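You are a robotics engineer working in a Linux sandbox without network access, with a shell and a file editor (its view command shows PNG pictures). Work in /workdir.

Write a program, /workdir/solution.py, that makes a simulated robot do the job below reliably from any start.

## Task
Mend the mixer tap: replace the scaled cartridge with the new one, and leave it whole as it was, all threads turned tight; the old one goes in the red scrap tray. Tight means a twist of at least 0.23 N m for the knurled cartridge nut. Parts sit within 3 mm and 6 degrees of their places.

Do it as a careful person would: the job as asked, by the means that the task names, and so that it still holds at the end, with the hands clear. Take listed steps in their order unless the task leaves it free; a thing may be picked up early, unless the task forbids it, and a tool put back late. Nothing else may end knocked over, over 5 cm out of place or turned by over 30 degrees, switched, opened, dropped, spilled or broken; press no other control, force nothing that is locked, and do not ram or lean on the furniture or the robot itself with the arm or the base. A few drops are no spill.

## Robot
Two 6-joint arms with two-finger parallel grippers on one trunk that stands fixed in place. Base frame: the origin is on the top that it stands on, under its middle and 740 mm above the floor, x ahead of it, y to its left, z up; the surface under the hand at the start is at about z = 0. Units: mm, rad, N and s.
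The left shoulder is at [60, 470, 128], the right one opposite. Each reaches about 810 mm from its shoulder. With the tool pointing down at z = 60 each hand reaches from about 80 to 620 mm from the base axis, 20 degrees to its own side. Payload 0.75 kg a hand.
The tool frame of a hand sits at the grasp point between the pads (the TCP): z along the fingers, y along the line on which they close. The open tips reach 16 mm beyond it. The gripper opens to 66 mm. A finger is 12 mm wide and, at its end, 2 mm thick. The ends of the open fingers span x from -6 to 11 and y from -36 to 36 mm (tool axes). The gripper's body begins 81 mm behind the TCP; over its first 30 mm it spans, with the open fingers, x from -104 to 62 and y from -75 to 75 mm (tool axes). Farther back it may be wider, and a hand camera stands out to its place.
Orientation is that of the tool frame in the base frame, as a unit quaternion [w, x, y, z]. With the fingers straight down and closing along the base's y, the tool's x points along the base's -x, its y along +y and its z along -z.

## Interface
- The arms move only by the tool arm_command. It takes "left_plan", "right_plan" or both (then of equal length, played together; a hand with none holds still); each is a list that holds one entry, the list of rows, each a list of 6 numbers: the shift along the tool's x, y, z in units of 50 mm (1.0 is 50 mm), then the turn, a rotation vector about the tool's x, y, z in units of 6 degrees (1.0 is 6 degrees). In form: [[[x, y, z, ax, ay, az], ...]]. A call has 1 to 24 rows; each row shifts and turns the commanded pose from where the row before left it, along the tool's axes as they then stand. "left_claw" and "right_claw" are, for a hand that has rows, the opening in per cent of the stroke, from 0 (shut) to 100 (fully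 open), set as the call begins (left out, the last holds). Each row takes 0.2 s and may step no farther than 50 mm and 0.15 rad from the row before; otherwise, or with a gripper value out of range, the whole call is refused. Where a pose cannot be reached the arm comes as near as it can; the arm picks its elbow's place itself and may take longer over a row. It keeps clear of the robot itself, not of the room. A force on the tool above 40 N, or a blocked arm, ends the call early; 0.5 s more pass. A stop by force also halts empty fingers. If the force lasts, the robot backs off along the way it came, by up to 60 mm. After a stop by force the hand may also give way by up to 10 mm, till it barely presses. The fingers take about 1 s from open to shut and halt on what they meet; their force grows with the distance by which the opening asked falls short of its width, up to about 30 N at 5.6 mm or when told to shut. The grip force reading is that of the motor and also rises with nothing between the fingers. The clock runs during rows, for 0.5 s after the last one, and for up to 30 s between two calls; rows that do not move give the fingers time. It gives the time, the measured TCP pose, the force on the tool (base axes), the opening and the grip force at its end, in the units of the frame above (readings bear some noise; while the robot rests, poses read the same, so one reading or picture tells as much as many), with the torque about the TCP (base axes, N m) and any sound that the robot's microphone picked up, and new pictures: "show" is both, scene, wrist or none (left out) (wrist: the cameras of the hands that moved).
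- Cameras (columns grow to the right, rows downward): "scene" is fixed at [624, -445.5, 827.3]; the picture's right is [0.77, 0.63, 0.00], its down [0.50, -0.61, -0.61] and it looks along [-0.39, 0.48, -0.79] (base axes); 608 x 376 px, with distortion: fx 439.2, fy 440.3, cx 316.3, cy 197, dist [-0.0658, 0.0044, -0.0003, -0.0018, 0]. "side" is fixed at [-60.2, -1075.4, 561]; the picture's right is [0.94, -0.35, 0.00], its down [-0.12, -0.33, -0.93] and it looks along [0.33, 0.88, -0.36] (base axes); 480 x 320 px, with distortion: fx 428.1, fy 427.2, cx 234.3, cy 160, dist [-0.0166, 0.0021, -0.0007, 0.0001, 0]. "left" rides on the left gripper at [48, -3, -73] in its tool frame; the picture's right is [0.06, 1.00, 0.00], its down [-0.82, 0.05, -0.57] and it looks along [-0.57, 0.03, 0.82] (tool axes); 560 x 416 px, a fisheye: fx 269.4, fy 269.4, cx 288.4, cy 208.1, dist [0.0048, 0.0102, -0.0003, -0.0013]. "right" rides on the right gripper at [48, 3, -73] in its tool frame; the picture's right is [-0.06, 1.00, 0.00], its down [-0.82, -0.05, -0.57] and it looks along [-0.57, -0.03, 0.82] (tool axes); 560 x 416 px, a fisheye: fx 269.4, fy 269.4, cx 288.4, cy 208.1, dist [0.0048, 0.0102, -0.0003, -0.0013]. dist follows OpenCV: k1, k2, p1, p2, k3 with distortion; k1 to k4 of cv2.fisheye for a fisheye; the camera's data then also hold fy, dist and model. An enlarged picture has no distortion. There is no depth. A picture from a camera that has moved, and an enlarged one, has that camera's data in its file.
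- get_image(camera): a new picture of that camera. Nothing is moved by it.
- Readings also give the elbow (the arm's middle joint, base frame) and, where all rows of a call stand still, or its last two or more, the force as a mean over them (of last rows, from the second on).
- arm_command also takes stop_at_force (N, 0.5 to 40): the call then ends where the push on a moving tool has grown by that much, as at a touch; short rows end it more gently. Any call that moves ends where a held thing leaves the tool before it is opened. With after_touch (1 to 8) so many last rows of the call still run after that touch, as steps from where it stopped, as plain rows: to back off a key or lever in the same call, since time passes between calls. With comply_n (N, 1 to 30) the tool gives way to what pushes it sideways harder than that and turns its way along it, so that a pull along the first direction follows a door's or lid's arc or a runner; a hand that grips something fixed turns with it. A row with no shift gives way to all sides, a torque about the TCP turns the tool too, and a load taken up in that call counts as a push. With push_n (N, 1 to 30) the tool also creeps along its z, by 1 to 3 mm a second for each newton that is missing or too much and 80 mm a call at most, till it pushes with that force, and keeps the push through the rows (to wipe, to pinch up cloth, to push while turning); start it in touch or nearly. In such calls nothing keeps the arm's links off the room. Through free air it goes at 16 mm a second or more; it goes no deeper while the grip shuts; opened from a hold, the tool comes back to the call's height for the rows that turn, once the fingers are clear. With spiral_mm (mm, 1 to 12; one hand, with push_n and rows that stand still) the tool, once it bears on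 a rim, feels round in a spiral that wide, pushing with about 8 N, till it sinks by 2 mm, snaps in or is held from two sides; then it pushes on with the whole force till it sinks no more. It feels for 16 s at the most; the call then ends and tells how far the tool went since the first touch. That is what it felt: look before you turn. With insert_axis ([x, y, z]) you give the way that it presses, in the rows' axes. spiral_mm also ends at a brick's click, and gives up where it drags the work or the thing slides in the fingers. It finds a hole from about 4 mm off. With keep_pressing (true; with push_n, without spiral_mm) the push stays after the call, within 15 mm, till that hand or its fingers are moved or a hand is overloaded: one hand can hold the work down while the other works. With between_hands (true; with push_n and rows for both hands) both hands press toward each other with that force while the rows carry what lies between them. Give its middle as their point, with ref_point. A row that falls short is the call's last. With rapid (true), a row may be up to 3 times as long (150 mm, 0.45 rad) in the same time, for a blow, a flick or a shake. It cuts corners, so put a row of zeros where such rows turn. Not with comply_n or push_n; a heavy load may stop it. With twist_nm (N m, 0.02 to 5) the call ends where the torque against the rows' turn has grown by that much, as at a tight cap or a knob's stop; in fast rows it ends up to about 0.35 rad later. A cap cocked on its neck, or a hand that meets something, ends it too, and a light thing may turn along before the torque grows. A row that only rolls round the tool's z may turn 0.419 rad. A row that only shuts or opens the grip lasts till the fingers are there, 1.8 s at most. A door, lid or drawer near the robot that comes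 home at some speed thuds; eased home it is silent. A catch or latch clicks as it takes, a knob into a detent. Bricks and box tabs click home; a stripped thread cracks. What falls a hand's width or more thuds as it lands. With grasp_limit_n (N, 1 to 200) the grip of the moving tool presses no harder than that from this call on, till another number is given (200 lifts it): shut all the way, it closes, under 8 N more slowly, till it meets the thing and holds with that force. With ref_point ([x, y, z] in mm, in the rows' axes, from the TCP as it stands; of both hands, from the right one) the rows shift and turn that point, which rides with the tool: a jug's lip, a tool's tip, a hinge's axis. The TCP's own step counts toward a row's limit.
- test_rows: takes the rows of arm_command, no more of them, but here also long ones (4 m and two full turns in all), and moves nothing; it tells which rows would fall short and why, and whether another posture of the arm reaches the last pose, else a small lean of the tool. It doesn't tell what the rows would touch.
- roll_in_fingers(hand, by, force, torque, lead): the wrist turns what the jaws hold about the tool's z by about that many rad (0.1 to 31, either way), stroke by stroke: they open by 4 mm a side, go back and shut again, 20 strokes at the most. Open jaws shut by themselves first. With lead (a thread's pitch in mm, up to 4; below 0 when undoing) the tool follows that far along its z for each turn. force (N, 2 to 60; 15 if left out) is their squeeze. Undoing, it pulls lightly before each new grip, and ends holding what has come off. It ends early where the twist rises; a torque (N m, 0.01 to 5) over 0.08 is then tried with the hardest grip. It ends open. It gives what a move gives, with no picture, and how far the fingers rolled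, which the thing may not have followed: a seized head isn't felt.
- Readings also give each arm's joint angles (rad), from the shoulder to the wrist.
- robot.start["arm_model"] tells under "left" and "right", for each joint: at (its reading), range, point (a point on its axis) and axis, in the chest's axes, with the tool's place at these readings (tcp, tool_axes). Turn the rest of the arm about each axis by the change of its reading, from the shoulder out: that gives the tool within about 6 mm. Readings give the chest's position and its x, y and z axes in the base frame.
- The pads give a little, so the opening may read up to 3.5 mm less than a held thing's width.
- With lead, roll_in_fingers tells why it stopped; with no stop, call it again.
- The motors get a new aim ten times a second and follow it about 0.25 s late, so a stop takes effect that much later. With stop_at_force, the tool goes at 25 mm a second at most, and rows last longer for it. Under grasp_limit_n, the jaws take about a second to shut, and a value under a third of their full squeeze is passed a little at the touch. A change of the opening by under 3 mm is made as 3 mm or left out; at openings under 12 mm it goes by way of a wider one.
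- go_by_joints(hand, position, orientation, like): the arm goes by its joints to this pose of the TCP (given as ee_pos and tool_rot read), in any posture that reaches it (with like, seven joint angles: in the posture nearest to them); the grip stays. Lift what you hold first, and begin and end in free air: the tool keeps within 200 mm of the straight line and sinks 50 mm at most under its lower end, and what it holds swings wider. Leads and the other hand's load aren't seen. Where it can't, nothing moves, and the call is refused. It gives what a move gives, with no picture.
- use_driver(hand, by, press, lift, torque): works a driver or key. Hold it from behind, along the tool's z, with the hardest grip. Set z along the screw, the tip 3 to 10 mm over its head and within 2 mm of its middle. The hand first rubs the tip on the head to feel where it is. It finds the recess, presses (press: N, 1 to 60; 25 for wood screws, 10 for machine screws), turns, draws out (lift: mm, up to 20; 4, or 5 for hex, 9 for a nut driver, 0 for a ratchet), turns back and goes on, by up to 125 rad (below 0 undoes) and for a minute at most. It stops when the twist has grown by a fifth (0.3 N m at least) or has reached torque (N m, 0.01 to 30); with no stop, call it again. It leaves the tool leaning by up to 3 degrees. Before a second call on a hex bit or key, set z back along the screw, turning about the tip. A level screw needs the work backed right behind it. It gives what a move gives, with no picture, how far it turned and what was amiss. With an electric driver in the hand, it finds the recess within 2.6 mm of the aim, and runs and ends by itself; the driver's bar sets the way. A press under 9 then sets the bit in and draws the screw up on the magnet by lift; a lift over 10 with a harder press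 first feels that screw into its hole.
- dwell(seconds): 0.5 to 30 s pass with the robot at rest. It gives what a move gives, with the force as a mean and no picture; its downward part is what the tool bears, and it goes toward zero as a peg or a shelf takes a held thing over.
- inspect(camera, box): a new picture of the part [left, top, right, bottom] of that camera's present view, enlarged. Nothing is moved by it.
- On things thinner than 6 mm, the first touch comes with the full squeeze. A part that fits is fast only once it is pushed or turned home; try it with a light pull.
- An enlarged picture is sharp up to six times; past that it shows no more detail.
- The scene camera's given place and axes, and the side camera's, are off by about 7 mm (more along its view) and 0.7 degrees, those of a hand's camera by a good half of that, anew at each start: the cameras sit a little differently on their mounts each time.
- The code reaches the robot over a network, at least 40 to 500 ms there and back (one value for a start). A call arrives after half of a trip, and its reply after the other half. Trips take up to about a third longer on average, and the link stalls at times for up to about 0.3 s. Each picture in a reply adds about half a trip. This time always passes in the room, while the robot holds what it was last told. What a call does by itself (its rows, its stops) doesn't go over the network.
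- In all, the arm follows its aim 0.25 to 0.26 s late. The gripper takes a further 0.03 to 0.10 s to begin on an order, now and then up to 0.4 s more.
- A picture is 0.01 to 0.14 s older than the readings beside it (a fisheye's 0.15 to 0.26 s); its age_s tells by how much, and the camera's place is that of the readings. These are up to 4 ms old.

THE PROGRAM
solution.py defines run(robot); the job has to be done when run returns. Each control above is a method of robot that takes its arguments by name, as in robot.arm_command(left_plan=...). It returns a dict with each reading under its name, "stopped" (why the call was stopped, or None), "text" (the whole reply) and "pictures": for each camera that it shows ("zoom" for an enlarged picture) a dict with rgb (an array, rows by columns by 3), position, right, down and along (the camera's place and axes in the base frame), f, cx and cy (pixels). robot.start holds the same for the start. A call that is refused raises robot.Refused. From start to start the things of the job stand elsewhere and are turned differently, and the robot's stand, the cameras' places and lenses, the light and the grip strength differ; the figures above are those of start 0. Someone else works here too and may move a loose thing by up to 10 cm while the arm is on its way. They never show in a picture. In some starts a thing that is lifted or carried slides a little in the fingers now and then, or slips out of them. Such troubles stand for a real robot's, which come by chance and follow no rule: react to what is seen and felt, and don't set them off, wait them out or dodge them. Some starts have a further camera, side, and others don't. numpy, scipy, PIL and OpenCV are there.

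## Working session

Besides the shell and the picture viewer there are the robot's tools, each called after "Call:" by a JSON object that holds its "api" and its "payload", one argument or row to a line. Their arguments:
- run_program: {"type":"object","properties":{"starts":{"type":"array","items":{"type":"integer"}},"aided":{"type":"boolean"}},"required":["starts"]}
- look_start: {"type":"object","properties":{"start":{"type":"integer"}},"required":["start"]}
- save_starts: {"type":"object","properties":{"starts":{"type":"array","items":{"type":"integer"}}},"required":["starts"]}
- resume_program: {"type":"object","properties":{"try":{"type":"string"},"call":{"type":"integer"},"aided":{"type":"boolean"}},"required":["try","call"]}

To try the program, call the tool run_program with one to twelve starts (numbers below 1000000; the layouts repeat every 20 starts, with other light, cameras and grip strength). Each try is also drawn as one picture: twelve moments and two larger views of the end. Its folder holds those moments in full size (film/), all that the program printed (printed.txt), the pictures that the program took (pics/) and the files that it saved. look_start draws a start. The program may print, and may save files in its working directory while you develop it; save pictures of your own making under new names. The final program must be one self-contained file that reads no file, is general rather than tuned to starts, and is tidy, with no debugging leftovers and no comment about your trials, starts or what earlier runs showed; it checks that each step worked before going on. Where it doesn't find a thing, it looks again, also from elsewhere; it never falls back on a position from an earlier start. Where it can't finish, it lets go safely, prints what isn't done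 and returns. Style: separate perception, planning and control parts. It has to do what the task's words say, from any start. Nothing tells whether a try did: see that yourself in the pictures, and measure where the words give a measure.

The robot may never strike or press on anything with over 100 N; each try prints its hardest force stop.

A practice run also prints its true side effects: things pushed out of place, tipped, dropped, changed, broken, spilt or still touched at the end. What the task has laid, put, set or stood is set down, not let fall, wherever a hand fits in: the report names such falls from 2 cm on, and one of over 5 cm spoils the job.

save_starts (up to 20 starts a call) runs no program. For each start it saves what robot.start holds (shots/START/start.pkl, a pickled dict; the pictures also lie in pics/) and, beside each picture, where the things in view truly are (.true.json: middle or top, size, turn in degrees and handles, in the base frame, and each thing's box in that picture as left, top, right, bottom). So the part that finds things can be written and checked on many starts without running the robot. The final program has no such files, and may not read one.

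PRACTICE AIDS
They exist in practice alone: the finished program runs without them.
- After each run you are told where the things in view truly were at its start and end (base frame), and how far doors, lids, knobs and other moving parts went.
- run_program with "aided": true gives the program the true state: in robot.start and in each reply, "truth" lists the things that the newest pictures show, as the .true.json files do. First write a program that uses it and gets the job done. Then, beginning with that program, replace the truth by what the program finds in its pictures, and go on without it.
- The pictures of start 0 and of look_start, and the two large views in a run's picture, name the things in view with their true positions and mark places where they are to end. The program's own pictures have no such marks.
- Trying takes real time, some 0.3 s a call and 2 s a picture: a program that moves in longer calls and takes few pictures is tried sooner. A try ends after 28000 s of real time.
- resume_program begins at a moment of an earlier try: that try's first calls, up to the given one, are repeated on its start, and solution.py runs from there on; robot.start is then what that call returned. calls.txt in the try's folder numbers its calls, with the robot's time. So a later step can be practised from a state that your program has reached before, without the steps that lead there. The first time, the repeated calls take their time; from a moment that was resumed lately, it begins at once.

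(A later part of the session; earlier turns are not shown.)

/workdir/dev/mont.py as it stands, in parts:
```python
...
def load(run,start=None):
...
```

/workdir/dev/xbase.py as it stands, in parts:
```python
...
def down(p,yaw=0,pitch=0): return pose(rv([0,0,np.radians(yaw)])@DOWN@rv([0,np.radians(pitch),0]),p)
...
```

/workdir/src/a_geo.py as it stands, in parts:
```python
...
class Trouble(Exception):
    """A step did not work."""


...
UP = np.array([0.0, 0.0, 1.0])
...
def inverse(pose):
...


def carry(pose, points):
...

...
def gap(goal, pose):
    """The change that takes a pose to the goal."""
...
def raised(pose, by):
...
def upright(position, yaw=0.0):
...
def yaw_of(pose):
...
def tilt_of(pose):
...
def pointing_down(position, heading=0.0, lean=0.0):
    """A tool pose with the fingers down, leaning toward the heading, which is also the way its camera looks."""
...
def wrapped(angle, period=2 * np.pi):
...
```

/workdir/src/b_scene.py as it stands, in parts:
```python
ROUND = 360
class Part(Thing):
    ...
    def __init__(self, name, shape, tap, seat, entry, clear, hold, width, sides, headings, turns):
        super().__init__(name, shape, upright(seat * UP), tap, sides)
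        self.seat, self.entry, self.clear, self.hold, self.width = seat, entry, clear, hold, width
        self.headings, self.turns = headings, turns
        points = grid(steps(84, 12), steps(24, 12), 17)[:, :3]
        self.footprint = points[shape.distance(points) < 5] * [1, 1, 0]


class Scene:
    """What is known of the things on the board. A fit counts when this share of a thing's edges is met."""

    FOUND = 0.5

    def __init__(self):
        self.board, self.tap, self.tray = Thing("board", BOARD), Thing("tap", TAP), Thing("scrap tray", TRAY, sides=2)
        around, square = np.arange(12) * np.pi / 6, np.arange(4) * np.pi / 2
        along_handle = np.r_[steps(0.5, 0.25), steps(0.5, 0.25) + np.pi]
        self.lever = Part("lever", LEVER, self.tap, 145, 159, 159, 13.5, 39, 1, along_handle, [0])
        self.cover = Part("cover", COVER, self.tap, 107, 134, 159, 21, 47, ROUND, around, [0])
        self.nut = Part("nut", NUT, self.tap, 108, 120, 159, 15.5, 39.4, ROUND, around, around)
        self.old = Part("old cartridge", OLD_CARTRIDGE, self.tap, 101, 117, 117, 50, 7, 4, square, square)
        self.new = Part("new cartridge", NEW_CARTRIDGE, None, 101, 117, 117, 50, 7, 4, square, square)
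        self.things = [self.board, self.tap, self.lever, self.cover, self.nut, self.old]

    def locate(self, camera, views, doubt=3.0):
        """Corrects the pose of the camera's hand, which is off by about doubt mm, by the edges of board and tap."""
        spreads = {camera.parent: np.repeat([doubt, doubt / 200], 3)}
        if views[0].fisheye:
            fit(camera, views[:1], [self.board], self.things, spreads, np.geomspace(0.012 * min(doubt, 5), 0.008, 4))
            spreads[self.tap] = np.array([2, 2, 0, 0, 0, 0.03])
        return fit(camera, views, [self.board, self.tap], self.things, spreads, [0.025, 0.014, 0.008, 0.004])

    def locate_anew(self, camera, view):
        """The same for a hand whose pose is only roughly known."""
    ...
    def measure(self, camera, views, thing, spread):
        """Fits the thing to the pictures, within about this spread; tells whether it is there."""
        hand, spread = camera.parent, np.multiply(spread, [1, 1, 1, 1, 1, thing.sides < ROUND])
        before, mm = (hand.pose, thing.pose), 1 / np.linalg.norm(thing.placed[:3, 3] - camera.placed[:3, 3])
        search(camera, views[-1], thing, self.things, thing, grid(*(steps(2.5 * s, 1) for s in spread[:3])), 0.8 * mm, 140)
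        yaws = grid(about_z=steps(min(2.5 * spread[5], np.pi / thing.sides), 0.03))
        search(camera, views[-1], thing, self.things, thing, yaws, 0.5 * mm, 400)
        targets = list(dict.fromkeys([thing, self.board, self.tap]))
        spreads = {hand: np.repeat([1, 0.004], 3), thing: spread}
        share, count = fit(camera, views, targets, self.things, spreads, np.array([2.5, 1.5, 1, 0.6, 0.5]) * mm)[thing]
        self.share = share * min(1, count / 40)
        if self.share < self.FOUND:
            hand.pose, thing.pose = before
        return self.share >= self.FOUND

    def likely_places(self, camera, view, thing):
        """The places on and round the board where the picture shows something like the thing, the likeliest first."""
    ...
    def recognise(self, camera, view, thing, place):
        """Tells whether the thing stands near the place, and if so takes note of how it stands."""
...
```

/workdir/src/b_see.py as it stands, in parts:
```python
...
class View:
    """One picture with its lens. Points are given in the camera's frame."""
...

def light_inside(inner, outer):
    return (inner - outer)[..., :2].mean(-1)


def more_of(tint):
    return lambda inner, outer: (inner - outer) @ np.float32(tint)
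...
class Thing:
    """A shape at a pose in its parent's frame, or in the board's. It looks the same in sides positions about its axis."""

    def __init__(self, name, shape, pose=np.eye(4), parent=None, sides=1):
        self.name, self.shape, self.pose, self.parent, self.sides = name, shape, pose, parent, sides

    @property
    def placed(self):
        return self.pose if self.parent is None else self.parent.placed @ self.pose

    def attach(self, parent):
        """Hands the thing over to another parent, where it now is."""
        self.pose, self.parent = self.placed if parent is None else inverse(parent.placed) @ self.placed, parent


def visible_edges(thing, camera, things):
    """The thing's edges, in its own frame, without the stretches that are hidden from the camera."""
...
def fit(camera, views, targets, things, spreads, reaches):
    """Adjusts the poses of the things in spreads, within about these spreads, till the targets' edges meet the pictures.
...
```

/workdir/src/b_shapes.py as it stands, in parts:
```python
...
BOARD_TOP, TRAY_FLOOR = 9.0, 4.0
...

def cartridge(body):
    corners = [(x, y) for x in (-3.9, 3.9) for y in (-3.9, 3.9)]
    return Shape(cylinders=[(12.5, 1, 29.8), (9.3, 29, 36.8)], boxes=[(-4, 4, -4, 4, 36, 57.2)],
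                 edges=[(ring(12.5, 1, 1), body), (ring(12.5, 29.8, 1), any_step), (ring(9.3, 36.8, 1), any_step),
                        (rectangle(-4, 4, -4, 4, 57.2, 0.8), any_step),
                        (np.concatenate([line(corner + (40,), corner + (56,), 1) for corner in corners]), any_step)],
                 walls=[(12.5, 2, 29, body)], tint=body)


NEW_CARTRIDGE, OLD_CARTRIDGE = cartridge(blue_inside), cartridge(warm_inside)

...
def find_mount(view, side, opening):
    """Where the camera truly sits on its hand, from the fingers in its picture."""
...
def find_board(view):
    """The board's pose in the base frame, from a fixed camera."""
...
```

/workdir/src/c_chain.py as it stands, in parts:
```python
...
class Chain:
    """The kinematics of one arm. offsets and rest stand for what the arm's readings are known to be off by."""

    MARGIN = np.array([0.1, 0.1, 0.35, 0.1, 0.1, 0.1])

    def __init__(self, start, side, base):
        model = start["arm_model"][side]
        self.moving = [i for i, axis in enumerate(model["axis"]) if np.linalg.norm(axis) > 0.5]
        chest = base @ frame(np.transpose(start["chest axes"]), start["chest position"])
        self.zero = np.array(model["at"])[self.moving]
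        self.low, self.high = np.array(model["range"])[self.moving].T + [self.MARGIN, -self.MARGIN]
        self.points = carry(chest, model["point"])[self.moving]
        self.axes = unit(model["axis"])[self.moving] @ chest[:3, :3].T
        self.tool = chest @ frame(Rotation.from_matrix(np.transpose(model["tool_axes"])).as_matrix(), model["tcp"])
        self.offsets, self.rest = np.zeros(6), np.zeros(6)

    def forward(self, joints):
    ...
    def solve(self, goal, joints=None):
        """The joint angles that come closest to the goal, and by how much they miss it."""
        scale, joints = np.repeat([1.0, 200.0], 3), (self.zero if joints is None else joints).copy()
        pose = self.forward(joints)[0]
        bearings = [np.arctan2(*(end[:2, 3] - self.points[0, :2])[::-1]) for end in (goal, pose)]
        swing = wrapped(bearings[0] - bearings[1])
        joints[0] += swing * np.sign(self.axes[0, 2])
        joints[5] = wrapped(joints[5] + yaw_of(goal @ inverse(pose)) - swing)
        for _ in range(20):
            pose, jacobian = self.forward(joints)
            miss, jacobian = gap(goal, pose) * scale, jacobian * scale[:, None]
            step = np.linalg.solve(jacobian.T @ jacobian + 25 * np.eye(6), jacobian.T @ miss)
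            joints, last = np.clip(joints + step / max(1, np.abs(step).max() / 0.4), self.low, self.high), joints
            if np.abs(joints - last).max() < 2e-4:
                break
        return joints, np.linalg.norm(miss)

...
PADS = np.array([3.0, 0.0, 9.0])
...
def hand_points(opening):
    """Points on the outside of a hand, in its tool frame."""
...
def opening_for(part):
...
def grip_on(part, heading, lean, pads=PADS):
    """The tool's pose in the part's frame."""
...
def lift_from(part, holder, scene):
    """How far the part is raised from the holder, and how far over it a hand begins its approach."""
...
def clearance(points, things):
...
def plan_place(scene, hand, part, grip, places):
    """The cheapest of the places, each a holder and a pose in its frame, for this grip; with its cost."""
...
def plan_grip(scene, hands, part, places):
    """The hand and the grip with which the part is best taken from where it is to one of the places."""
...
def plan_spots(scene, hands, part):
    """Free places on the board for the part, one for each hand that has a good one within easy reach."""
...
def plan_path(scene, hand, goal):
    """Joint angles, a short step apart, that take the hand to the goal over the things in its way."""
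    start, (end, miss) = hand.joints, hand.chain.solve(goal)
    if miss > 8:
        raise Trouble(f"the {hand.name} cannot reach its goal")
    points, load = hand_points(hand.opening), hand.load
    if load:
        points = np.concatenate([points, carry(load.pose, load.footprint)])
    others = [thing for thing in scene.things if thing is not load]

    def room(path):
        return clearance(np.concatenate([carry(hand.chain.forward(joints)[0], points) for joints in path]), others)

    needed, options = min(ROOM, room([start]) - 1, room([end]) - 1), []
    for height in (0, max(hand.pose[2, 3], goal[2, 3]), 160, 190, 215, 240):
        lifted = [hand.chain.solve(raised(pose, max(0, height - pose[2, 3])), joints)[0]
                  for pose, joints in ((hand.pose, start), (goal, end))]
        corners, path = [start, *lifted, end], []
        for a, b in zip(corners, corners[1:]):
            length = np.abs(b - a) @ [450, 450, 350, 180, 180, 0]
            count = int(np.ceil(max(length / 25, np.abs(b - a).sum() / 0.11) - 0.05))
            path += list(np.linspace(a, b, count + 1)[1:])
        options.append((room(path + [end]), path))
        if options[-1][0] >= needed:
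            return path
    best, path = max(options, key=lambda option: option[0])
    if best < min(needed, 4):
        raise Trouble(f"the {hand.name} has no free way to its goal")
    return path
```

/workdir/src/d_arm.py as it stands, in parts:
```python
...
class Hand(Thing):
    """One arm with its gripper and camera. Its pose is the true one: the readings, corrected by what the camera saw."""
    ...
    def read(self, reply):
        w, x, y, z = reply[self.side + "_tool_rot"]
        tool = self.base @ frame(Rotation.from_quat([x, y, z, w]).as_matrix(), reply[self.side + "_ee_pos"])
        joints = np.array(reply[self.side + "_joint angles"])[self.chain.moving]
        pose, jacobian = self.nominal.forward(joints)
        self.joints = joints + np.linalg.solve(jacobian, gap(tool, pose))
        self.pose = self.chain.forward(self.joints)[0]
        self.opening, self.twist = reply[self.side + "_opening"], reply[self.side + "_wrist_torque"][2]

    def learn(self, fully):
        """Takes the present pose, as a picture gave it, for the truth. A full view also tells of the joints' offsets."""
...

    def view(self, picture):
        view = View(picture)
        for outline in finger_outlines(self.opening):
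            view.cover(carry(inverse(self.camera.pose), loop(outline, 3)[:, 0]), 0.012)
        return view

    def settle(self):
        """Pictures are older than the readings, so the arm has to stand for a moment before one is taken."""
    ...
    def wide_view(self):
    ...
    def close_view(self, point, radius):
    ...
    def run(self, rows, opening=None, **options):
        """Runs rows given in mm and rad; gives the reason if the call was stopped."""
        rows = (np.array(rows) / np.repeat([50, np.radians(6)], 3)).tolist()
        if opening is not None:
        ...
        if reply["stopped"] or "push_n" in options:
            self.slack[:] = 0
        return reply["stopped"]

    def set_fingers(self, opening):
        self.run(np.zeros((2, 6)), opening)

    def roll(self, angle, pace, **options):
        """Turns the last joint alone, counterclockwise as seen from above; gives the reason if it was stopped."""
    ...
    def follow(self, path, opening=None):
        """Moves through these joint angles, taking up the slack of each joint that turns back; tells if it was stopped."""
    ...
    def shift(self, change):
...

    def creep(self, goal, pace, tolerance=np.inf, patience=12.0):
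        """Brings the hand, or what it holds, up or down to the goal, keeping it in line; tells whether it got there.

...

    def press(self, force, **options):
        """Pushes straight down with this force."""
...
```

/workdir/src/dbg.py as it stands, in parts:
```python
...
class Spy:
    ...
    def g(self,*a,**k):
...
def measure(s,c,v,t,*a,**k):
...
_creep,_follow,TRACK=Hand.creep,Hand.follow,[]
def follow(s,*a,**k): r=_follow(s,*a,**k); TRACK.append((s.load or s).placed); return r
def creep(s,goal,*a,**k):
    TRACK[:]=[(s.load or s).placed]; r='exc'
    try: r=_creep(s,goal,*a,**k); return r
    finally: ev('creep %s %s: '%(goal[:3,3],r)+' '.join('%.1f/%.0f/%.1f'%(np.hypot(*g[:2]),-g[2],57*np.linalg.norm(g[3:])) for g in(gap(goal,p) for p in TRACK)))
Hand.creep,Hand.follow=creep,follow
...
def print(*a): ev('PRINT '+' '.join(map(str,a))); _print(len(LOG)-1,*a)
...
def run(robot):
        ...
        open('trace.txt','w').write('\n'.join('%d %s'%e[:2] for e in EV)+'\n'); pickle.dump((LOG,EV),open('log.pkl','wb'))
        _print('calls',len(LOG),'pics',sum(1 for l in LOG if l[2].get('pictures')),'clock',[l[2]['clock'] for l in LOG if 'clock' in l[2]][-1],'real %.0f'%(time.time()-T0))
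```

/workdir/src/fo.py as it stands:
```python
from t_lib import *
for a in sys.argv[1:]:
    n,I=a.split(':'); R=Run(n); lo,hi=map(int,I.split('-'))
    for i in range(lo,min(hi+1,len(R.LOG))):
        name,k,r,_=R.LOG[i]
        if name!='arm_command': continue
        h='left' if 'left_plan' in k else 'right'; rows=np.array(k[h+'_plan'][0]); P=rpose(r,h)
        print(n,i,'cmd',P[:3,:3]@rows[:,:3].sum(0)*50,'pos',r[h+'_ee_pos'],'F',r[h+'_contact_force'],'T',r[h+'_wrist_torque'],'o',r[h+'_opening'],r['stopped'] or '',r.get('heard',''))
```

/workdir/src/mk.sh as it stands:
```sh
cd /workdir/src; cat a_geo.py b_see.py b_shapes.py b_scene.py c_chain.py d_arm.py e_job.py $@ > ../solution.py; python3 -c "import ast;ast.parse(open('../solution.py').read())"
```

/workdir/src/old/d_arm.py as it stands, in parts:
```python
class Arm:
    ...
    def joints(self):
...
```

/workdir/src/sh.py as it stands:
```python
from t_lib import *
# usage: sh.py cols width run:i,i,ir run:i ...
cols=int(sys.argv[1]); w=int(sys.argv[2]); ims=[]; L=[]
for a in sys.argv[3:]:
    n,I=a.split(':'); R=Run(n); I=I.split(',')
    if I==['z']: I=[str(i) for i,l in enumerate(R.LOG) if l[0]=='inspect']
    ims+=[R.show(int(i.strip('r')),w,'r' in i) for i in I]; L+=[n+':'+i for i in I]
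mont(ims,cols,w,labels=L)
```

```bash
cd /workdir/src; python3 fo.py 24_11:185-191 24_13:166-173 24_0:22-32; python3 sh.py 3 520 24_16:203,208,223,223r 24_13:160,154
```

```text
24_11 185 cmd [0. 0. 0.] pos [221.8, -19.0, 129.3] F [-1.1, -2.0, 2.4] T [0.0, -0.08, -0.02] o 39.6  
24_11 186 cmd [0.19 0.64 9.7 ] pos [221.8, -18.8, 129.4] F [-4.8, -12.4, -15.4] T [0.47, -0.43, -0.03] o 39.6  
24_11 187 cmd [0.13 0.44 7.85] pos [219.0, -21.5, 130.2] F [-8.3, -18.9, -23.1] T [0.46, -0.37, -0.03] o 39.6  
24_11 188 cmd [3.02 3.09 7.88] pos [222.7, -21.1, 133.4] F [-7.5, -21.2, -24.9] T [0.33, -0.15, 0.01] o 39.6  
24_11 189 cmd [-0.63  2.86  7.93] pos [222.4, -17.8, 141.2] F [-8.2, -21.6, -25.3] T [0.3, -0.29, -0.03] o 39.6  
24_11 190 cmd [-0.4  -1.27 18.98] pos [222.5, -16.9, 142.4] F [7.5, 21.8, -22.9] T [-0.12, -0.22, -0.03] o 39.6  
24_11 191 cmd [-0.24 -1.3   8.44] pos [221.5, -19.3, 131.4] F [-1.5, -3.5, -12.2] T [0.23, -0.13, -0.03] o 39.6 stopped in row 2 (right hand): the force on the tool passed its limit at 40 N (the readings are from after the stop); the commanded pose is now the measured one 
24_13 166 cmd [-1.72 -1.05  0.03] pos [321.3, 32.4, 136.7] F [4.1, -6.1, -2.8] T [-0.28, 0.0, -0.05] o 66.0  
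24_13 167 cmd [0. 0. 0.] pos [320.7, 32.9, 136.7] F [8.0, -14.4, 2.1] T [0.25, 0.12, -0.02] o 39.5  
24_13 168 cmd [-0.19  0.39  7.47] pos [320.6, 32.9, 139.7] F [4.4, -8.3, -3.2] T [-0.06, 0.01, 0.01] o 39.5  
24_13 169 cmd [-0.22  0.68  7.29] pos [320.4, 33.0, 149.0] F [9.2, -15.4, 0.4] T [0.11, 0.12, 0.02] o 39.5  
24_13 170 cmd [ 0.51 -0.38 10.54] pos [320.2, 33.9, 156.7] F [1.8, -1.9, -5.9] T [-0.22, -0.07, -0.01] o 39.5  
24_13 171 cmd [ 0.1  -0.12  7.97] pos [320.2, 34.3, 163.8] F [0.3, -2.0, -5.9] T [-0.26, -0.1, -0.02] o 39.5  
24_13 172 cmd [ 0.01 -0.38  7.92] pos [320.5, 33.6, 174.7] F [0.0, -0.7, -6.2] T [-0.25, -0.1, 0.04] o 40.2  
24_13 173 cmd [-0.4   0.49  7.92] pos [320.8, 32.8, 176.1] F [3.8, -6.7, 3.5] T [0.2, 0.12, -0.01] o 0.0 stopped in row 1 (left hand): the held thing left the tool; the commanded pose is now the measured one 
24_0 22 cmd [0. 0. 0.] pos [368.3, -20.2, 166.5] F [-9.1, 17.6, 1.1] T [-0.58, 0.01, -0.17] o 39.4  
24_0 23 cmd [ 0.46 -0.32 10.7 ] pos [368.3, -20.3, 166.6] F [-7.4, 18.1, -8.3] T [-0.64, -0.06, -0.17] o 39.4  
24_0 24 cmd [ 0.05 -0.03  7.97] pos [367.8, -20.4, 166.9] F [-5.6, 9.2, -10.4] T [-0.38, 0.0, -0.01] o 39.4  
24_0 25 cmd [ 0.71 -0.15  7.99] pos [364.4, -20.5, 168.3] F [-12.8, 21.5, -19.2] T [-0.49, -0.17, 0.06] o 39.4  
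24_0 26 cmd [ 3.77 -0.24  8.02] pos [368.1, -21.2, 176.6] F [7.7, -16.8, -0.4] T [0.16, 0.31, 0.07] o 39.2  pop
24_0 27 cmd [-0.07  0.63  8.  ] pos [369.8, -21.8, 188.6] F [9.3, -18.1, 1.6] T [0.15, 0.11, 0.01] o 39.2  
24_0 28 cmd [-1.91  1.29  8.03] pos [368.2, -20.5, 199.6] F [-1.3, 1.7, -7.0] T [-0.23, -0.24, -0.04] o 39.2  
24_0 29 cmd [-0.16  0.23  6.83] pos [368.8, -19.2, 213.9] F [-5.9, 10.6, -7.7] T [-0.26, -0.25, 0.01] o 39.2  
24_0 30 cmd [ 18.7  124.91 -37.81] pos [389.2, 104.6, 171.9] F [9.1, -12.2, 0.6] T [0.22, 0.2, 0.06] o 39.2  
24_0 31 cmd [-65.48 153.09 -87.68] pos [327.4, 258.5, 88.8] F [7.3, -8.1, -2.5] T [0.24, 0.15, 0.03] o 39.2  
```

View /workdir/v/a.png

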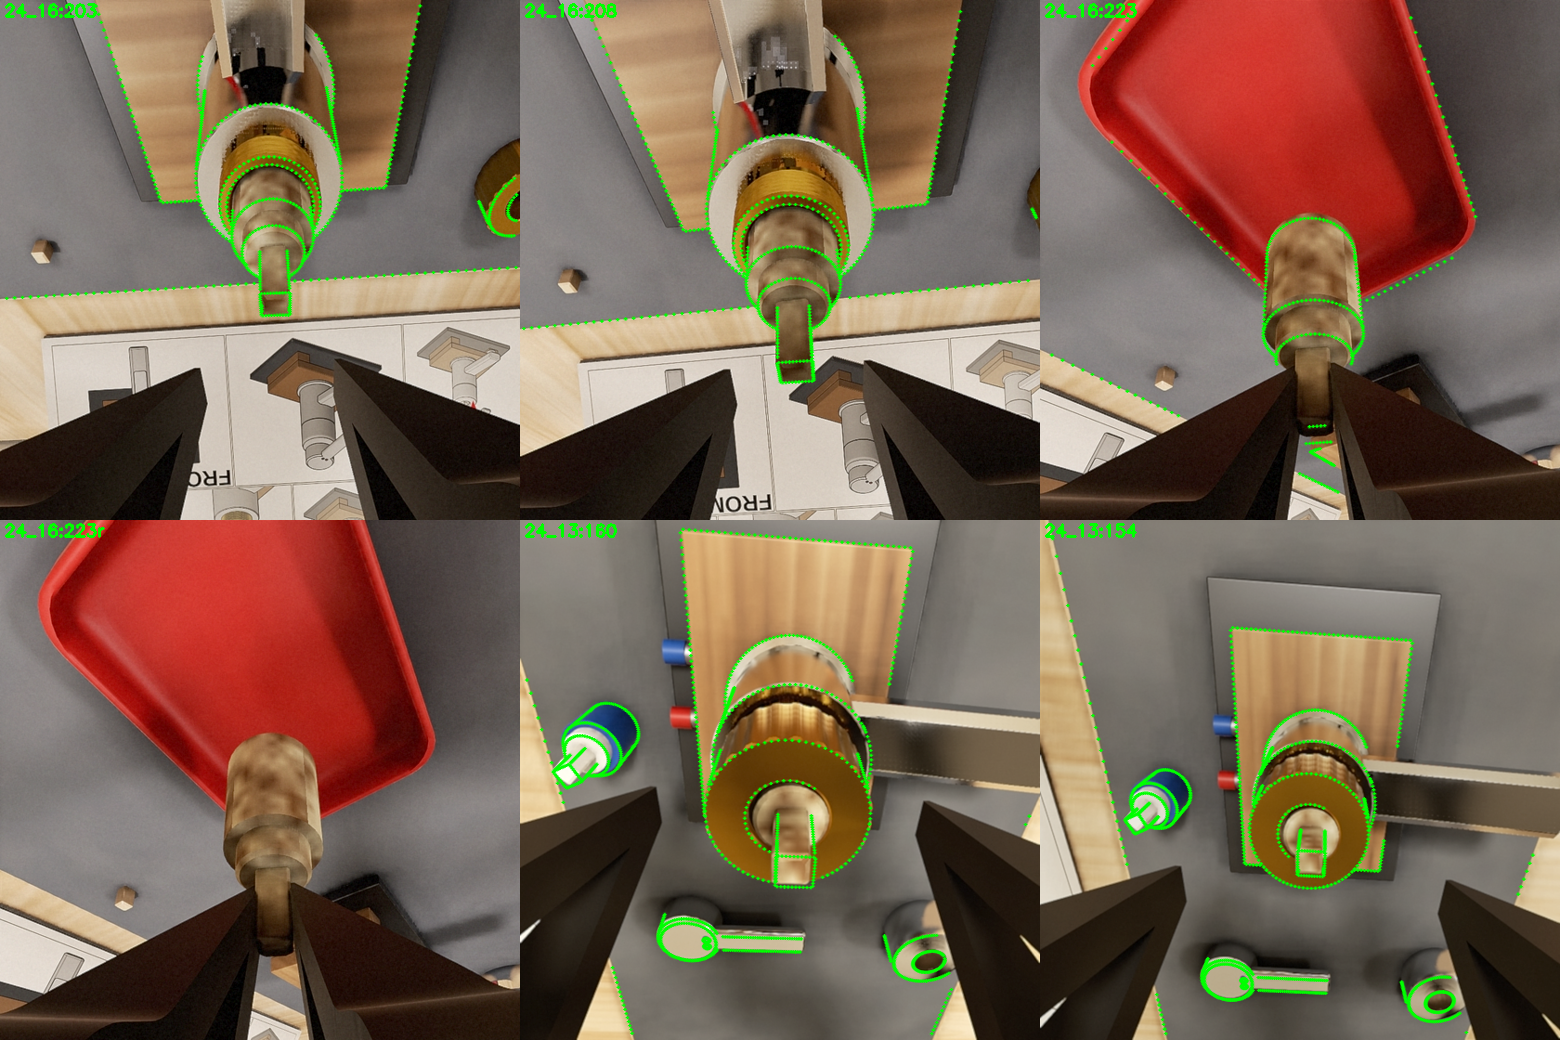

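```bash
cd /workdir/src; python3 - <<'E'
s=open('b_shapes.py').read()
s=s.replace("def cartridge(body):","def cartridge(body, tint):").replace("walls=[(12.5, 2, 29, body)], tint=body)","walls=[(12.5, 2, 29, body)], tint=tint)")
s=s.replace("cartridge(blue_inside), cartridge(warm_inside)","cartridge(blue_inside, blue_inside), cartridge(any_step, warm_inside)")
open('b_shapes.py','w').write(s)

s=open('b_see.py').read()
s=s.replace('''def light_inside(inner, outer):
    return (inner - outer)[..., :2].mean(-1)


''','')
s=s.replace('''        self.name, self.shape, self.pose, self.parent, self.sides = name, shape, pose, parent, sides
''','''        self.name, self.shape, self.pose, self.parent, self.sides = name, shape, pose, parent, sides
''')
open('b_see.py','w').write(s)

s=open('b_scene.py').read()
s=s.replace('''    def locate(self, camera, views, doubt=3.0):''','''    @property
    def landmarks(self):
        return [self.board, self.tap] + [thing for thing in self.things if thing.parent is self.tap]

    def forget(self, thing):
        """Strikes a thing that is no longer where it was from the list of known things."""
        thing.attach(None)
        self.things = [other for other in self.things if other is not thing]

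    def locate(self, camera, views, doubt=3.0):''')
s=s.replace("return fit(camera, views, [self.board, self.tap], self.things, spreads, [0.025","return fit(camera, views, self.landmarks, self.things, spreads, [0.025")
s=s.replace("targets = list(dict.fromkeys([thing, self.board, self.tap]))","targets = list(dict.fromkeys([thing] + self.landmarks))")
open('b_scene.py','w').write(s)

s=open('c_chain.py').read()
s=s.replace('''        self.offsets, self.rest = np.zeros(6), np.zeros(6)
''','''        self.spin = -np.sign(self.axes[5] @ self.tool[:3, 2])
        self.offsets, self.rest = np.zeros(6), np.zeros(6)
''')
s=s.replace("wrapped(joints[5] + yaw_of(goal @ inverse(pose)) - swing)","wrapped(joints[5] + self.spin * (yaw_of(goal @ inverse(pose)) - swing))")
s=s.replace('''    """The kinematics of one arm. offsets and rest stand for what the arm's readings are known to be off by."""''','''    """The kinematics of one arm. offsets and rest stand for what the arm's readings are known to be off by.

    spin is 1 if the last joint's angle grows counterclockwise, as seen from behind the tool, and -1 otherwise.
    """''')
open('c_chain.py','w').write(s)

s=open('d_arm.py').read()
s=s.replace('''        self.opening, self.twist = reply[self.side + "_opening"], reply[self.side + "_wrist_torque"][2]
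''','''        self.opening, self.wrist = reply[self.side + "_opening"], self.chain.spin * self.joints[5]
        self.push, self.twist = reply[self.side + "_contact_force"][2], reply[self.side + "_wrist_torque"][2]
''')
s=s.replace('''            self.slack[:] = 0
        return reply["stopped"]
''','''            self.slack[:] = 0
        if self.load and self.opening < self.load.width - 4:
            raise Trouble(f"the {self.load.name} slipped out of the fingers")
        return reply["stopped"]
''')
a=s.index('    def creep('); b=s.index('    def press(')
s=s[:a]+'''    def creep(self, goal, pace, tolerance=np.inf, force=13.0):
        """Brings the hand, or what it holds, up or down to the goal, keeping it in line; tells whether it got there.

        It gives up, and eases off, when the hand stays behind its aim against this force.
        """
        thing, owed, spare = self.load or self, 0.0, 3
        way = np.sign(goal[2, 3] - thing.placed[2, 3])
        while owed < 2 or (-way * self.push < force and owed < 2.5 * force):
            change, height = gap(goal, thing.placed), thing.placed[2, 3]
            if change[2] * way < 1:
                spare -= 1
                if np.hypot(*change[:2]) < tolerance or spare < 0:
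                    return True
            change[2] = way * np.clip(change[2] * way, 0, pace)
            if self.shift(change):
                return False
            gained = (thing.placed[2, 3] - height) * way
            if gained > 0.6 * abs(change[2]) and -way * self.push < 10:
                owed = 0.0
            else:
                owed = max(0.0, owed + max(abs(change[2]), 1) - max(gained, 0))
        self.run(np.tile(np.r_[-way * owed / 4 * self.pose[2, :3], 0, 0, 0], (4, 1)))
        self.slack[:] = 0
        return False

'''+s[b:]
open('d_arm.py','w').write(s)
E
cat > e_job.py <<'E'


# ----------------------------------------------------------------------------------------------------------------------
# Control: the job
# ----------------------------------------------------------------------------------------------------------------------

STANDING = [3, 3, 0, 0, 0, 0.1]
MOUNTED = [1, 1, 2, 0.02, 0.02, 0.05]
THREADED = [0.3, 0.3, 1.5, 0, 0, 0]
HELD = [1.5, 0.5, 1.5, 0.01, 0.04, 0.02]


class Job:
    def __init__(self, robot):
        self.robot, self.scene, self.hands = robot, Scene(), []

    # Looking

    def survey(self):
        """Finds the board, how the cameras sit on the hands, where the hands truly are, and the loose things."""
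        pictures, scene = self.robot.start["pictures"], self.scene
        board = find_board(View(pictures["scene"]))
        if board is None:
            raise Trouble("the work board is not in sight")
        self.hands = [Hand(self.robot, side, inverse(board)) for side in ("left", "right")]
        for hand in self.hands:
            hand.camera.pose = find_mount(hand.lens, hand.side, hand.opening)
            view = hand.view(pictures[hand.side])
            scene.locate_anew(hand.camera, view)
            hand.learn(True)
        for thing in (scene.tray, scene.new):
            self.find(thing)

    def look(self, hand, focus=None, wide=True):
        """Takes pictures, an enlarged one if there is a thing to focus on, and corrects the hand's pose by them."""
        hand.settle()
        scene, views = self.scene, [hand.wide_view()] if wide else []
        if focus:
            views.append(hand.close_view(carry(focus.placed, 20 * UP), 100 if focus is scene.tray else 70))
        found = scene.locate(hand.camera, views, 3 if wide else 1.5)
        if wide and found[scene.board][0] < 0.6:
            found = scene.locate_anew(hand.camera, views[0])
        hand.learn(wide and found[scene.board][1] > 60)
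        return views

    def sees(self, hand, thing, spread, wide=False):
        """Measures the thing anew; tells whether it is about where it was thought to be."""
        there = self.scene.measure(hand.camera, self.look(hand, thing, wide), thing, spread)
        hand.learn(False)
        return there

    def seek(self, hand, thing):
        view = self.look(hand)[0]
        return any(self.scene.recognise(hand.camera, hand.close_view(place, 75 if thing.sides > 2 else 120), thing, place)
                   for place in self.scene.likely_places(hand.camera, view, thing))

    def seek_on_tap(self, hand, part):
        """Tells whether the part lies on the tap."""
        scene = self.scene
        self.travel(hand, pointing_down(carry(scene.tap.pose, 215 * UP), hand.bearing(scene.tap), 0.35))
        part.parent, part.pose = scene.tap, upright((part.seat + part.entry) / 2 * UP)
        scene.things.append(part)
        if self.sees(hand, part, [1.5, 1.5, 6, 0.05, 0.05, 0.3], wide=True):
            return True
        scene.forget(part)
        return False

    def find(self, thing):
        """Searches for a thing, first from where the hands are and then from elsewhere."""
        scene = self.scene
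        scene.forget(thing)
        hands = sorted(self.hands, key=lambda hand: hand.parked)
        near_tap = isinstance(thing, Part) and thing.pose[2, 3] > 60 and np.hypot(*gap(thing.pose, scene.tap.pose)[:2]) < 30
        if near_tap and self.seek_on_tap(hands[0], thing):
            return
        if any(self.seek(hand, thing) for hand in hands if not hand.parked):
            return
        for x, y, heading in ((-70, 130, 0), (-70, 260, 0), (0, 130, np.pi), (0, 260, np.pi)):
            for hand in hands:
                side = np.sign(hand.chain.points[0, 1])
                self.travel(hand, pointing_down([x, side * y, 200], heading - 0.6 * side))
                if self.seek(hand, thing):
                    return
        raise Fatal(f"the {thing.name} is nowhere to be seen")

    # Moving

    def park(self, hand):
        if not hand.parked:
            shoulder = hand.chain.points[0]
            goal = pointing_down([shoulder[0] + 220, shoulder[1] - 50 * np.sign(shoulder[1]), 240])
            hand.follow(plan_path(self.scene, hand, goal))
            hand.parked = True

    def travel(self, hand, goal, opening=None):
        for other in self.hands:
            if other is not hand:
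                self.park(other)
        hand.parked = False
        stopped = hand.follow(plan_path(self.scene, hand, goal), opening)
        if stopped:
            raise Trouble(f"the {hand.name} was stopped on its way: {stopped}")

    def back_off(self, hand):
        """Raises the hand till its fingers, and what they hold, are clear of what stands around."""
        others = [thing for thing in self.scene.things if thing is not hand.load]
        rise = next(by for by in range(0, 200, 5) if clearance(carry(raised(hand.pose, by), hand.outline()), others) > 20
                    and hand.pose[2, 3] + by > 80)
        if rise:
            hand.creep(raised((hand.load or hand).placed, rise), 12)

    def approach(self, hand, part, grip):
        """Brings the open fingers round the part."""
        def goal():
            return upright(part.placed[:3, 3], yaw_of(part.placed)) @ grip

        planned, spread = goal(), MOUNTED if part.parent is self.scene.tap else STANDING
        self.travel(hand, raised(planned, lift_from(part, part.parent, self.scene)), opening_for(part))
        for wide, height, pace, tolerance in ((True, 18, 20, 3), (False, 0, 6, 1.0)):
            if not self.sees(hand, part, spread, wide):
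                self.scene.forget(part)
                raise Trouble(f"the {part.name} is not where it was")
            if np.abs(gap(goal(), planned) / np.repeat([12, 0.4], 3)).max() > 1:
                raise Trouble(f"the {part.name} has moved")
            if not hand.creep(raised(goal(), height), pace, tolerance):
                raise Trouble(f"the fingers were held up on their way round the {part.name}")

    def pick(self, part, places):
        """Takes the part with a grip that suits one of the places, and lifts it clear."""
        scene = self.scene
        if part not in scene.things:
            self.find(part)
        hand, grip = plan_grip(scene, self.hands, part, places)
        self.approach(hand, part, grip)
        hand.set_fingers(0)
        if abs(hand.opening - part.width) > 2:
            raise Trouble(f"the fingers did not close squarely on the {part.name}")
        holder, start = part.parent, part.placed
        part.attach(hand)
        hand.load = part
        if holder is scene.tap and not hand.creep(raised(start, 6), 4, force=22 if part is scene.lever else 13):
            self.let_go(hand, holder)
            raise Trouble(f"the {part.name} does not come free")
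        if not hand.creep(raised(start, lift_from(part, holder, scene)), 10 if holder is scene.tap else 30):
            raise Trouble(f"the {part.name} was held up as it was lifted")
        return hand

    def let_go(self, hand, holder):
        part, hand.load = hand.load, None
        part.attach(holder if holder is self.scene.tap else None)
        hand.set_fingers(opening_for(part))

    def place(self, hand, part, places):
        """Carries the part to the best of the places and lets it go there."""
        scene = self.scene
        holder, pose = plan_place(scene, hand, part, inverse(part.pose), places)[1]
        lift = lift_from(part, holder, scene)
        self.travel(hand, raised(holder.placed @ pose, lift) @ inverse(part.pose))
        if holder is scene.tray and not self.sees(hand, holder, STANDING, wide=True):
            scene.forget(holder)
            raise Trouble("the scrap tray is not where it was")
        self.check_load(hand, wide=holder is not scene.tray)
        if holder is scene.tap:
            self.insert(hand, part, pose)
        else:
            hand.creep(raised(holder.placed @ pose, 14), 25)
            hand.creep(raised(holder.placed @ pose, -0.5), 6)
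        self.let_go(hand, holder)
        hand.creep(raised(hand.pose, 18), 9)
        hand.creep(raised(hand.pose, lift - 18), 40)
        if not self.sees(hand, part, MOUNTED if holder is scene.tap else STANDING):
            scene.forget(part)
            raise Trouble(f"the {part.name} does not stand where it was put")

    def check_load(self, hand, wide=False):
        if not self.sees(hand, hand.load, HELD, wide):
            raise Trouble(f"the {hand.load.name} has shifted in the fingers")

    def insert(self, hand, part, pose):
        """Lowers the held part onto the tap."""
        def goal(height):
            return self.scene.tap.placed @ raised(pose, height - part.seat)

        hand.creep(goal(part.entry + 10), 8)
        self.check_load(hand)
        hand.creep(goal(part.entry + 3), 3, 0.6)
        if not hand.creep(goal(part.rest + 0.5), 3):
            print("held up at", part.name, part.placed[2, 3])
            if part is not self.scene.lever or part.placed[2, 3] > part.entry - 3:
                hand.press(6, spiral_mm=3)
                print("spiral to", part.placed[2, 3])
        if part is self.scene.lever:
            for force in (12, 20, 28):
                hand.press(force)
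                print("pressed to", part.placed[2, 3])
                if part.placed[2, 3] < part.seat + 1:
                    break

    def move(self, part, places):
        hand = next((hand for hand in self.hands if hand.load is part), None) or self.pick(part, places)
        self.place(hand, part, places)

    # The steps

    def take_off(self, part):
        if part not in self.scene.things:
            self.find(part)
        if part.parent is not None:
            self.move(part, plan_spots(self.scene, self.hands, part))

    def put_on(self, part):
        self.move(part, [(self.scene.tap, upright(part.seat * UP, yaw)) for yaw in part.turns])
        if not part.sits():
            raise Trouble(f"the {part.name} does not sit in its place")
        part.pose = upright(part.rest * UP, yaw_of(part.pose))

    def scrap(self):
        scene = self.scene
        if scene.tray not in scene.things:
            self.find(scene.tray)
        self.move(scene.old, [(scene.tray, upright(TRAY_FLOOR * UP, yaw)) for yaw in scene.nut.turns])

    def nut_hand(self):
        """Brings the nearer hand over the nut, with its fingers straight down."""
        scene = self.scene
        hand = min(self.hands, key=lambda hand: np.linalg.norm((hand.chain.points[0] - scene.tap.pose[:3, 3])[:2]))
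        self.travel(hand, pointing_down(carry(scene.tap.pose, 200 * UP), hand.bearing(scene.tap), 0.2), 66)
        self.sees(hand, scene.nut, THREADED, wide=True)
        self.travel(hand, pointing_down(carry(scene.tap.pose, 160 * UP), hand.bearing(scene.tap)))
        return hand

    def grip_nut(self, hand, wrist, offset):
        """Grips the nut anew with the last joint at this angle, the nut's axis offset mm from that of the joint."""
        nut = self.scene.nut
        hand.roll(wrist - hand.wrist, 0.4)
        nut.pose = upright(nut.pose[2, 3] * UP)
        if not self.sees(hand, nut, THREADED, wide=True):
            raise Trouble("the nut is not to be seen on the tap")
        heading = yaw_of(hand.pose @ inverse(pointing_down((0, 0, 0))))
        hand.creep(upright(nut.placed[:3, 3]) @ grip_on(nut, heading, 0, np.array([offset, 0, PADS[2]])), 6, 0.6)
        hand.set_fingers(0)
        if abs(hand.opening - nut.width) > 2:
            raise Trouble("the fingers did not close on the nut")

    def leave_nut(self, hand):
        hand.set_fingers(66)
        hand.roll(-hand.wrist, 0.4)
        hand.creep(raised(hand.pose, 25), 15)

    def unscrew(self):
        hand, nut = self.nut_hand(), self.scene.nut
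        self.grip_nut(hand, -0.2, PADS[0])
        hand.roll(0.4, 0.05)
        for _ in range(4):
            hand.set_fingers(54)
            self.grip_nut(hand, -2.7, 0.5)
            hand.roll(5.4, 0.25)
            nut.pose = upright(min(nut.pose[2, 3] + 1.3, nut.rest) * UP)
        self.leave_nut(hand)

    def tighten(self):
        hand, nut = self.nut_hand(), self.scene.nut
        for _ in range(6):
            self.grip_nut(hand, 2.7, 0.5)
            stopped = hand.roll(-5.4, 0.1, twist_nm=0.12)
            nut.pose = upright(max(nut.pose[2, 3] - 1.3, nut.seat) * UP)
            hand.set_fingers(54)
            if stopped:
                break
        self.grip_nut(hand, 0.3, PADS[0])
        for _ in range(12):
            hand.roll(-0.025, 0.025)
            if abs(hand.twist) > 0.45:
                break
        self.leave_nut(hand)

    def recover(self):
        """Makes sure of what the hands hold, and brings them into free air."""
        for hand in self.hands:
            if hand.load and hand.opening < hand.load.width - 4:
                self.scene.forget(hand.load)
                hand.load = None
            if not hand.parked:
                if not hand.load:
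                    hand.set_fingers(min(66, hand.opening + 25))
                self.back_off(hand)

    def attempt(self, step, *arguments):
        for _ in range(4):
            try:
                return step(*arguments)
            except Trouble as trouble:
                print("Trying again:", trouble)
                self.recover()
        raise Fatal("too many tries")

    def run(self):
        scene = self.scene
        self.survey()
        self.attempt(self.take_off, scene.lever)
        self.attempt(self.take_off, scene.cover)
        self.attempt(self.unscrew)
        self.attempt(self.take_off, scene.nut)
        self.attempt(self.scrap)
        self.attempt(self.put_on, scene.new)
        self.attempt(self.put_on, scene.nut)
        self.attempt(self.tighten)
        self.attempt(self.put_on, scene.cover)
        self.attempt(self.put_on, scene.lever)
        for hand in self.hands:
            self.park(hand)


def run(robot):
    try:
        Job(robot).run()
    except (Trouble, Fatal) as trouble:
        print("Not done:", trouble)
E
python3 - <<'E'
s=open('a_geo.py').read()
s=s.replace('''    """A step did not work."""
''','''    """A step did not work, but may be tried again."""


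class Fatal(Exception):
    """The job cannot be finished."""
''')
open('a_geo.py','w').write(s)
s=open('b_scene.py').read()
s=s.replace('''        self.headings, self.turns = headings, turns
''','''        self.headings, self.turns, self.rest = headings, turns, seat
''')
s=s.replace('''

class Scene:''','''
    def sits(self):
        """Tells whether the part, as measured on the tap, is in its place."""
        turned = 0 if self.sides == ROUND else abs(wrapped(yaw_of(self.pose), 2 * np.pi / self.sides))
        off = self.pose[:3, 3] - self.rest * UP
        return np.hypot(*off[:2]) < 2 and abs(off[2]) < 2 and max(turned, tilt_of(self.pose)) < np.radians(4.5)


class Scene:''')
s=s.replace('''        self.things = [self.board, self.tap, self.lever''','''        self.nut.rest = 113
        self.things = [self.board, self.tap, self.lever''')
open('b_scene.py','w').write(s)
s=open('d_arm.py').read()
s=s.replace('''    def view(self, picture):''','''    def bearing(self, thing):
        """The heading from the shoulder to the thing."""
        return np.arctan2(*(thing.placed[:3, 3] - self.chain.points[0])[1::-1])

    def outline(self):
        """Points on the outside of the hand and under what it holds."""
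        points = hand_points(self.opening)
        return np.concatenate([points, carry(self.load.pose, self.load.footprint)]) if self.load else points

    def view(self, picture):''')
open('d_arm.py','w').write(s)
s=open('c_chain.py').read()
s=s.replace('''    points, load = hand_points(hand.opening), hand.load
    if load:
        points = np.concatenate([points, carry(load.pose, load.footprint)])
    others = [thing for thing in scene.things if thing is not load]
''','''    points, others = hand.outline(), [thing for thing in scene.things if thing is not hand.load]
''')
open('c_chain.py','w').write(s)
s=open('dbg.py').read()
s=s.replace("def follow(s,*a,**k): r=_follow(s,*a,**k); TRACK.append((s.load or s).placed); return r","def follow(s,*a,**k): r=_follow(s,*a,**k); TRACK.append(((s.load or s).placed,s.push)); return r")
s=s.replace("TRACK[:]=[(s.load or s).placed]","TRACK[:]=[((s.load or s).placed,s.push)]")
s=s.replace("'%.1f/%.0f/%.1f'%(np.hypot(*g[:2]),-g[2],57*np.linalg.norm(g[3:])) for g in(gap(goal,p) for p in TRACK)","'%.1f/%.0f/%.1f%s'%(np.hypot(*g[:2]),-g[2],57*np.linalg.norm(g[3:]),'[F%.0f]'%f if abs(f)>9 else '') for g,f in((gap(goal,p),f) for p,f in TRACK)")
s=s.replace("'real %.0f'%(time.time()-T0))","'real %.0f cpu %.0f'%(time.time()-T0,time.process_time()))")
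open('dbg.py','w').write(s)
E
sh mk.sh dbg.py
```

```text
(no output)
```

Call:
{"api": "run_program", "payload": {
  "starts": [16,0,11,13],
  "aided": true
}}

```text
start 16: the program ran to its end; ended at 755 s after 477 calls; force stops 0; side effects: none; picture: runs/025_start16/film.png
truly, at the start (base frame, mm): new cartridge middle [317.0, 202.0, 38.0], turned -78.0 degrees; cartridge cover middle [320.0, 30.0, 124.0], turned -90.0 degrees; mixer lever middle [291.0, 30.0, 156.0], turned -90.0 degrees; mixer scrap top [255.0, -175.0, 13.0], turned -90.0 degrees; basin mixer tap middle [292.0, 30.0, 63.0], turned -90.0 degrees; red scrap tray middle [255.0, -175.0, 20.0], turned -90.0 degrees; grey work board middle [310.0, 30.0, 11.0], turned -90.0 degrees; tap leaflet middle [591.0, 32.0, 133.0], turned -90.0 degrees
truly, at the end (base frame, mm): new cartridge middle [319.0, 31.0, 130.0], turned -4.0 degrees; cartridge cover middle [318.0, 31.0, 124.0], turned -89.0 degrees; knurled cartridge nut middle [319.0, 31.0, 121.0], turned 73.0 degrees; mixer lever middle [290.0, 31.0, 157.0], turned -90.0 degrees; scaled cartridge middle [254.0, -177.0, 42.0], turned -154.0 degrees; mixer scrap top [255.0, -174.0, 13.0], turned -90.0 degrees; red scrap tray middle [255.0, -174.0, 20.0], turned -90.0 degrees; basin mixer tap middle [290.0, 31.0, 63.0], turned -90.0 degrees
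37 Trying again: the lever slipped out of the fingers
466 pressed to 145.3144353272291
calls 478 pics 84 clock 755.2 real 831 cpu 22

start 0: the program ran to its end; ended at 857 s after 611 calls; force stops 0; side effects: none; picture: runs/025_start0/film.png
truly, at the start (base frame, mm): new cartridge middle [387.0, 181.0, 38.0], turned 24.0 degrees; cartridge cover middle [370.0, -20.0, 124.0], turned -90.0 degrees; mixer lever middle [341.0, -20.0, 156.0], turned -90.0 degrees; mixer scrap top [305.0, -225.0, 13.0], turned -90.0 degrees; red scrap tray middle [305.0, -225.0, 20.0], turned -90.0 degrees; basin mixer tap middle [342.0, -20.0, 63.0], turned -90.0 degrees; grey work board middle [360.0, -20.0, 11.0], turned -90.0 degrees; tap leaflet middle [639.0, -6.0, 133.0], turned -90.0 degrees
truly, at the end (base frame, mm): new cartridge middle [376.0, -28.0, 130.0], turned -10.0 degrees; cartridge cover middle [376.0, -28.0, 124.0], turned -100.0 degrees; knurled cartridge nut middle [376.0, -28.0, 121.0], turned 99.0 degrees; mixer lever middle [347.0, -23.0, 157.0], turned -100.0 degrees; scaled cartridge middle [304.0, -226.0, 42.0], turned -151.0 degrees; mixer scrap top [305.0, -226.0, 13.0], turned -90.0 degrees; red scrap tray middle [305.0, -226.0, 20.0], turned -90.0 degrees
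328 Trying again: the nut is not where it was
440 Trying again: the nut is not to be seen on the tap
455 Trying again: the nut is not to be seen on the tap
467 Trying again: the nut is not to be seen on the tap
597 held up at lever 147.54043792531937
598 pressed to 147.08623380938442
599 pressed to 144.5056586055709
calls 612 pics 103 clock 857.1 real 960 cpu 28

start 11: the program ran to its end; ended at 855 s after 586 calls; force stops 2, the hardest at 40 N; side effects: none; picture: runs/025_start11/film.png
truly, at the start (base frame, mm): new cartridge middle [207.0, 204.0, 38.0], turned -143.0 degrees; cartridge cover middle [220.0, -20.0, 124.0], turned -90.0 degrees; mixer lever middle [191.0, -20.0, 156.0], turned -90.0 degrees; mixer scrap top [155.0, -225.0, 13.0], turned -90.0 degrees; basin mixer tap middle [192.0, -20.0, 63.0], turned -90.0 degrees; grey work board middle [210.0, -20.0, 11.0], turned -90.0 degrees; red scrap tray middle [155.0, -225.0, 20.0], turned -90.0 degrees; tap leaflet middle [487.0, -27.0, 133.0], turned -87.0 degrees
truly, at the end (base frame, mm): new cartridge middle [220.0, -19.0, 130.0], turned 175.0 degrees; cartridge cover middle [220.0, -20.0, 124.0], turned -90.0 degrees; mixer lever middle [192.0, -19.0, 157.0], turned -90.0 degrees; scaled cartridge middle [153.0, -226.0, 42.0], turned -123.0 degrees; mixer scrap top [155.0, -225.0, 13.0], turned -90.0 degrees; red scrap tray middle [155.0, -225.0, 20.0], turned -90.0 degrees
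36 Trying again: the lever does not come free
62 Trying again: the lever does not come free
86 Trying again: the lever does not come free
573 held up at lever 154.60690643196327
574 pressed to 145.92791219452735
calls 587 pics 95 clock 854.9 real 959 cpu 25

start 13: the program ran to its end; ended at 780 s after 540 calls; force stops 0; side effects: none; picture: runs/025_start13/film.png
truly, at the start (base frame, mm): new cartridge middle [410.0, 56.0, 38.0], turned 136.0 degrees; cartridge cover middle [320.0, 30.0, 124.0], turned -90.0 degrees; mixer lever middle [291.0, 30.0, 156.0], turned -90.0 degrees; mixer scrap top [255.0, -175.0, 13.0], turned -90.0 degrees; basin mixer tap middle [292.0, 30.0, 63.0], turned -90.0 degrees; red scrap tray middle [255.0, -175.0, 20.0], turned -90.0 degrees; grey work board middle [310.0, 30.0, 11.0], turned -90.0 degrees; tap leaflet middle [581.0, 38.0, 133.0], turned -90.0 degrees
truly, at the end (base frame, mm): new cartridge middle [324.0, 36.0, 130.0], turned 96.0 degrees; cartridge cover middle [324.0, 36.0, 124.0], turned -85.0 degrees; mixer lever middle [295.0, 33.0, 157.0], turned -84.0 degrees; scaled cartridge middle [256.0, -172.0, 42.0], turned -151.0 degrees; mixer scrap top [255.0, -174.0, 13.0], turned -90.0 degrees; red scrap tray middle [255.0, -174.0, 20.0], turned -90.0 degrees; basin mixer tap middle [296.0, 34.0, 63.0], turned -85.0 degrees
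284 Trying again: the new cartridge does not sit in its place
528 held up at lever 168.86454739743712
529 spiral to 145.3437997835166
530 pressed to 145.21249930884935
calls 541 pics 91 clock 779.8 real 888 cpu 23
```

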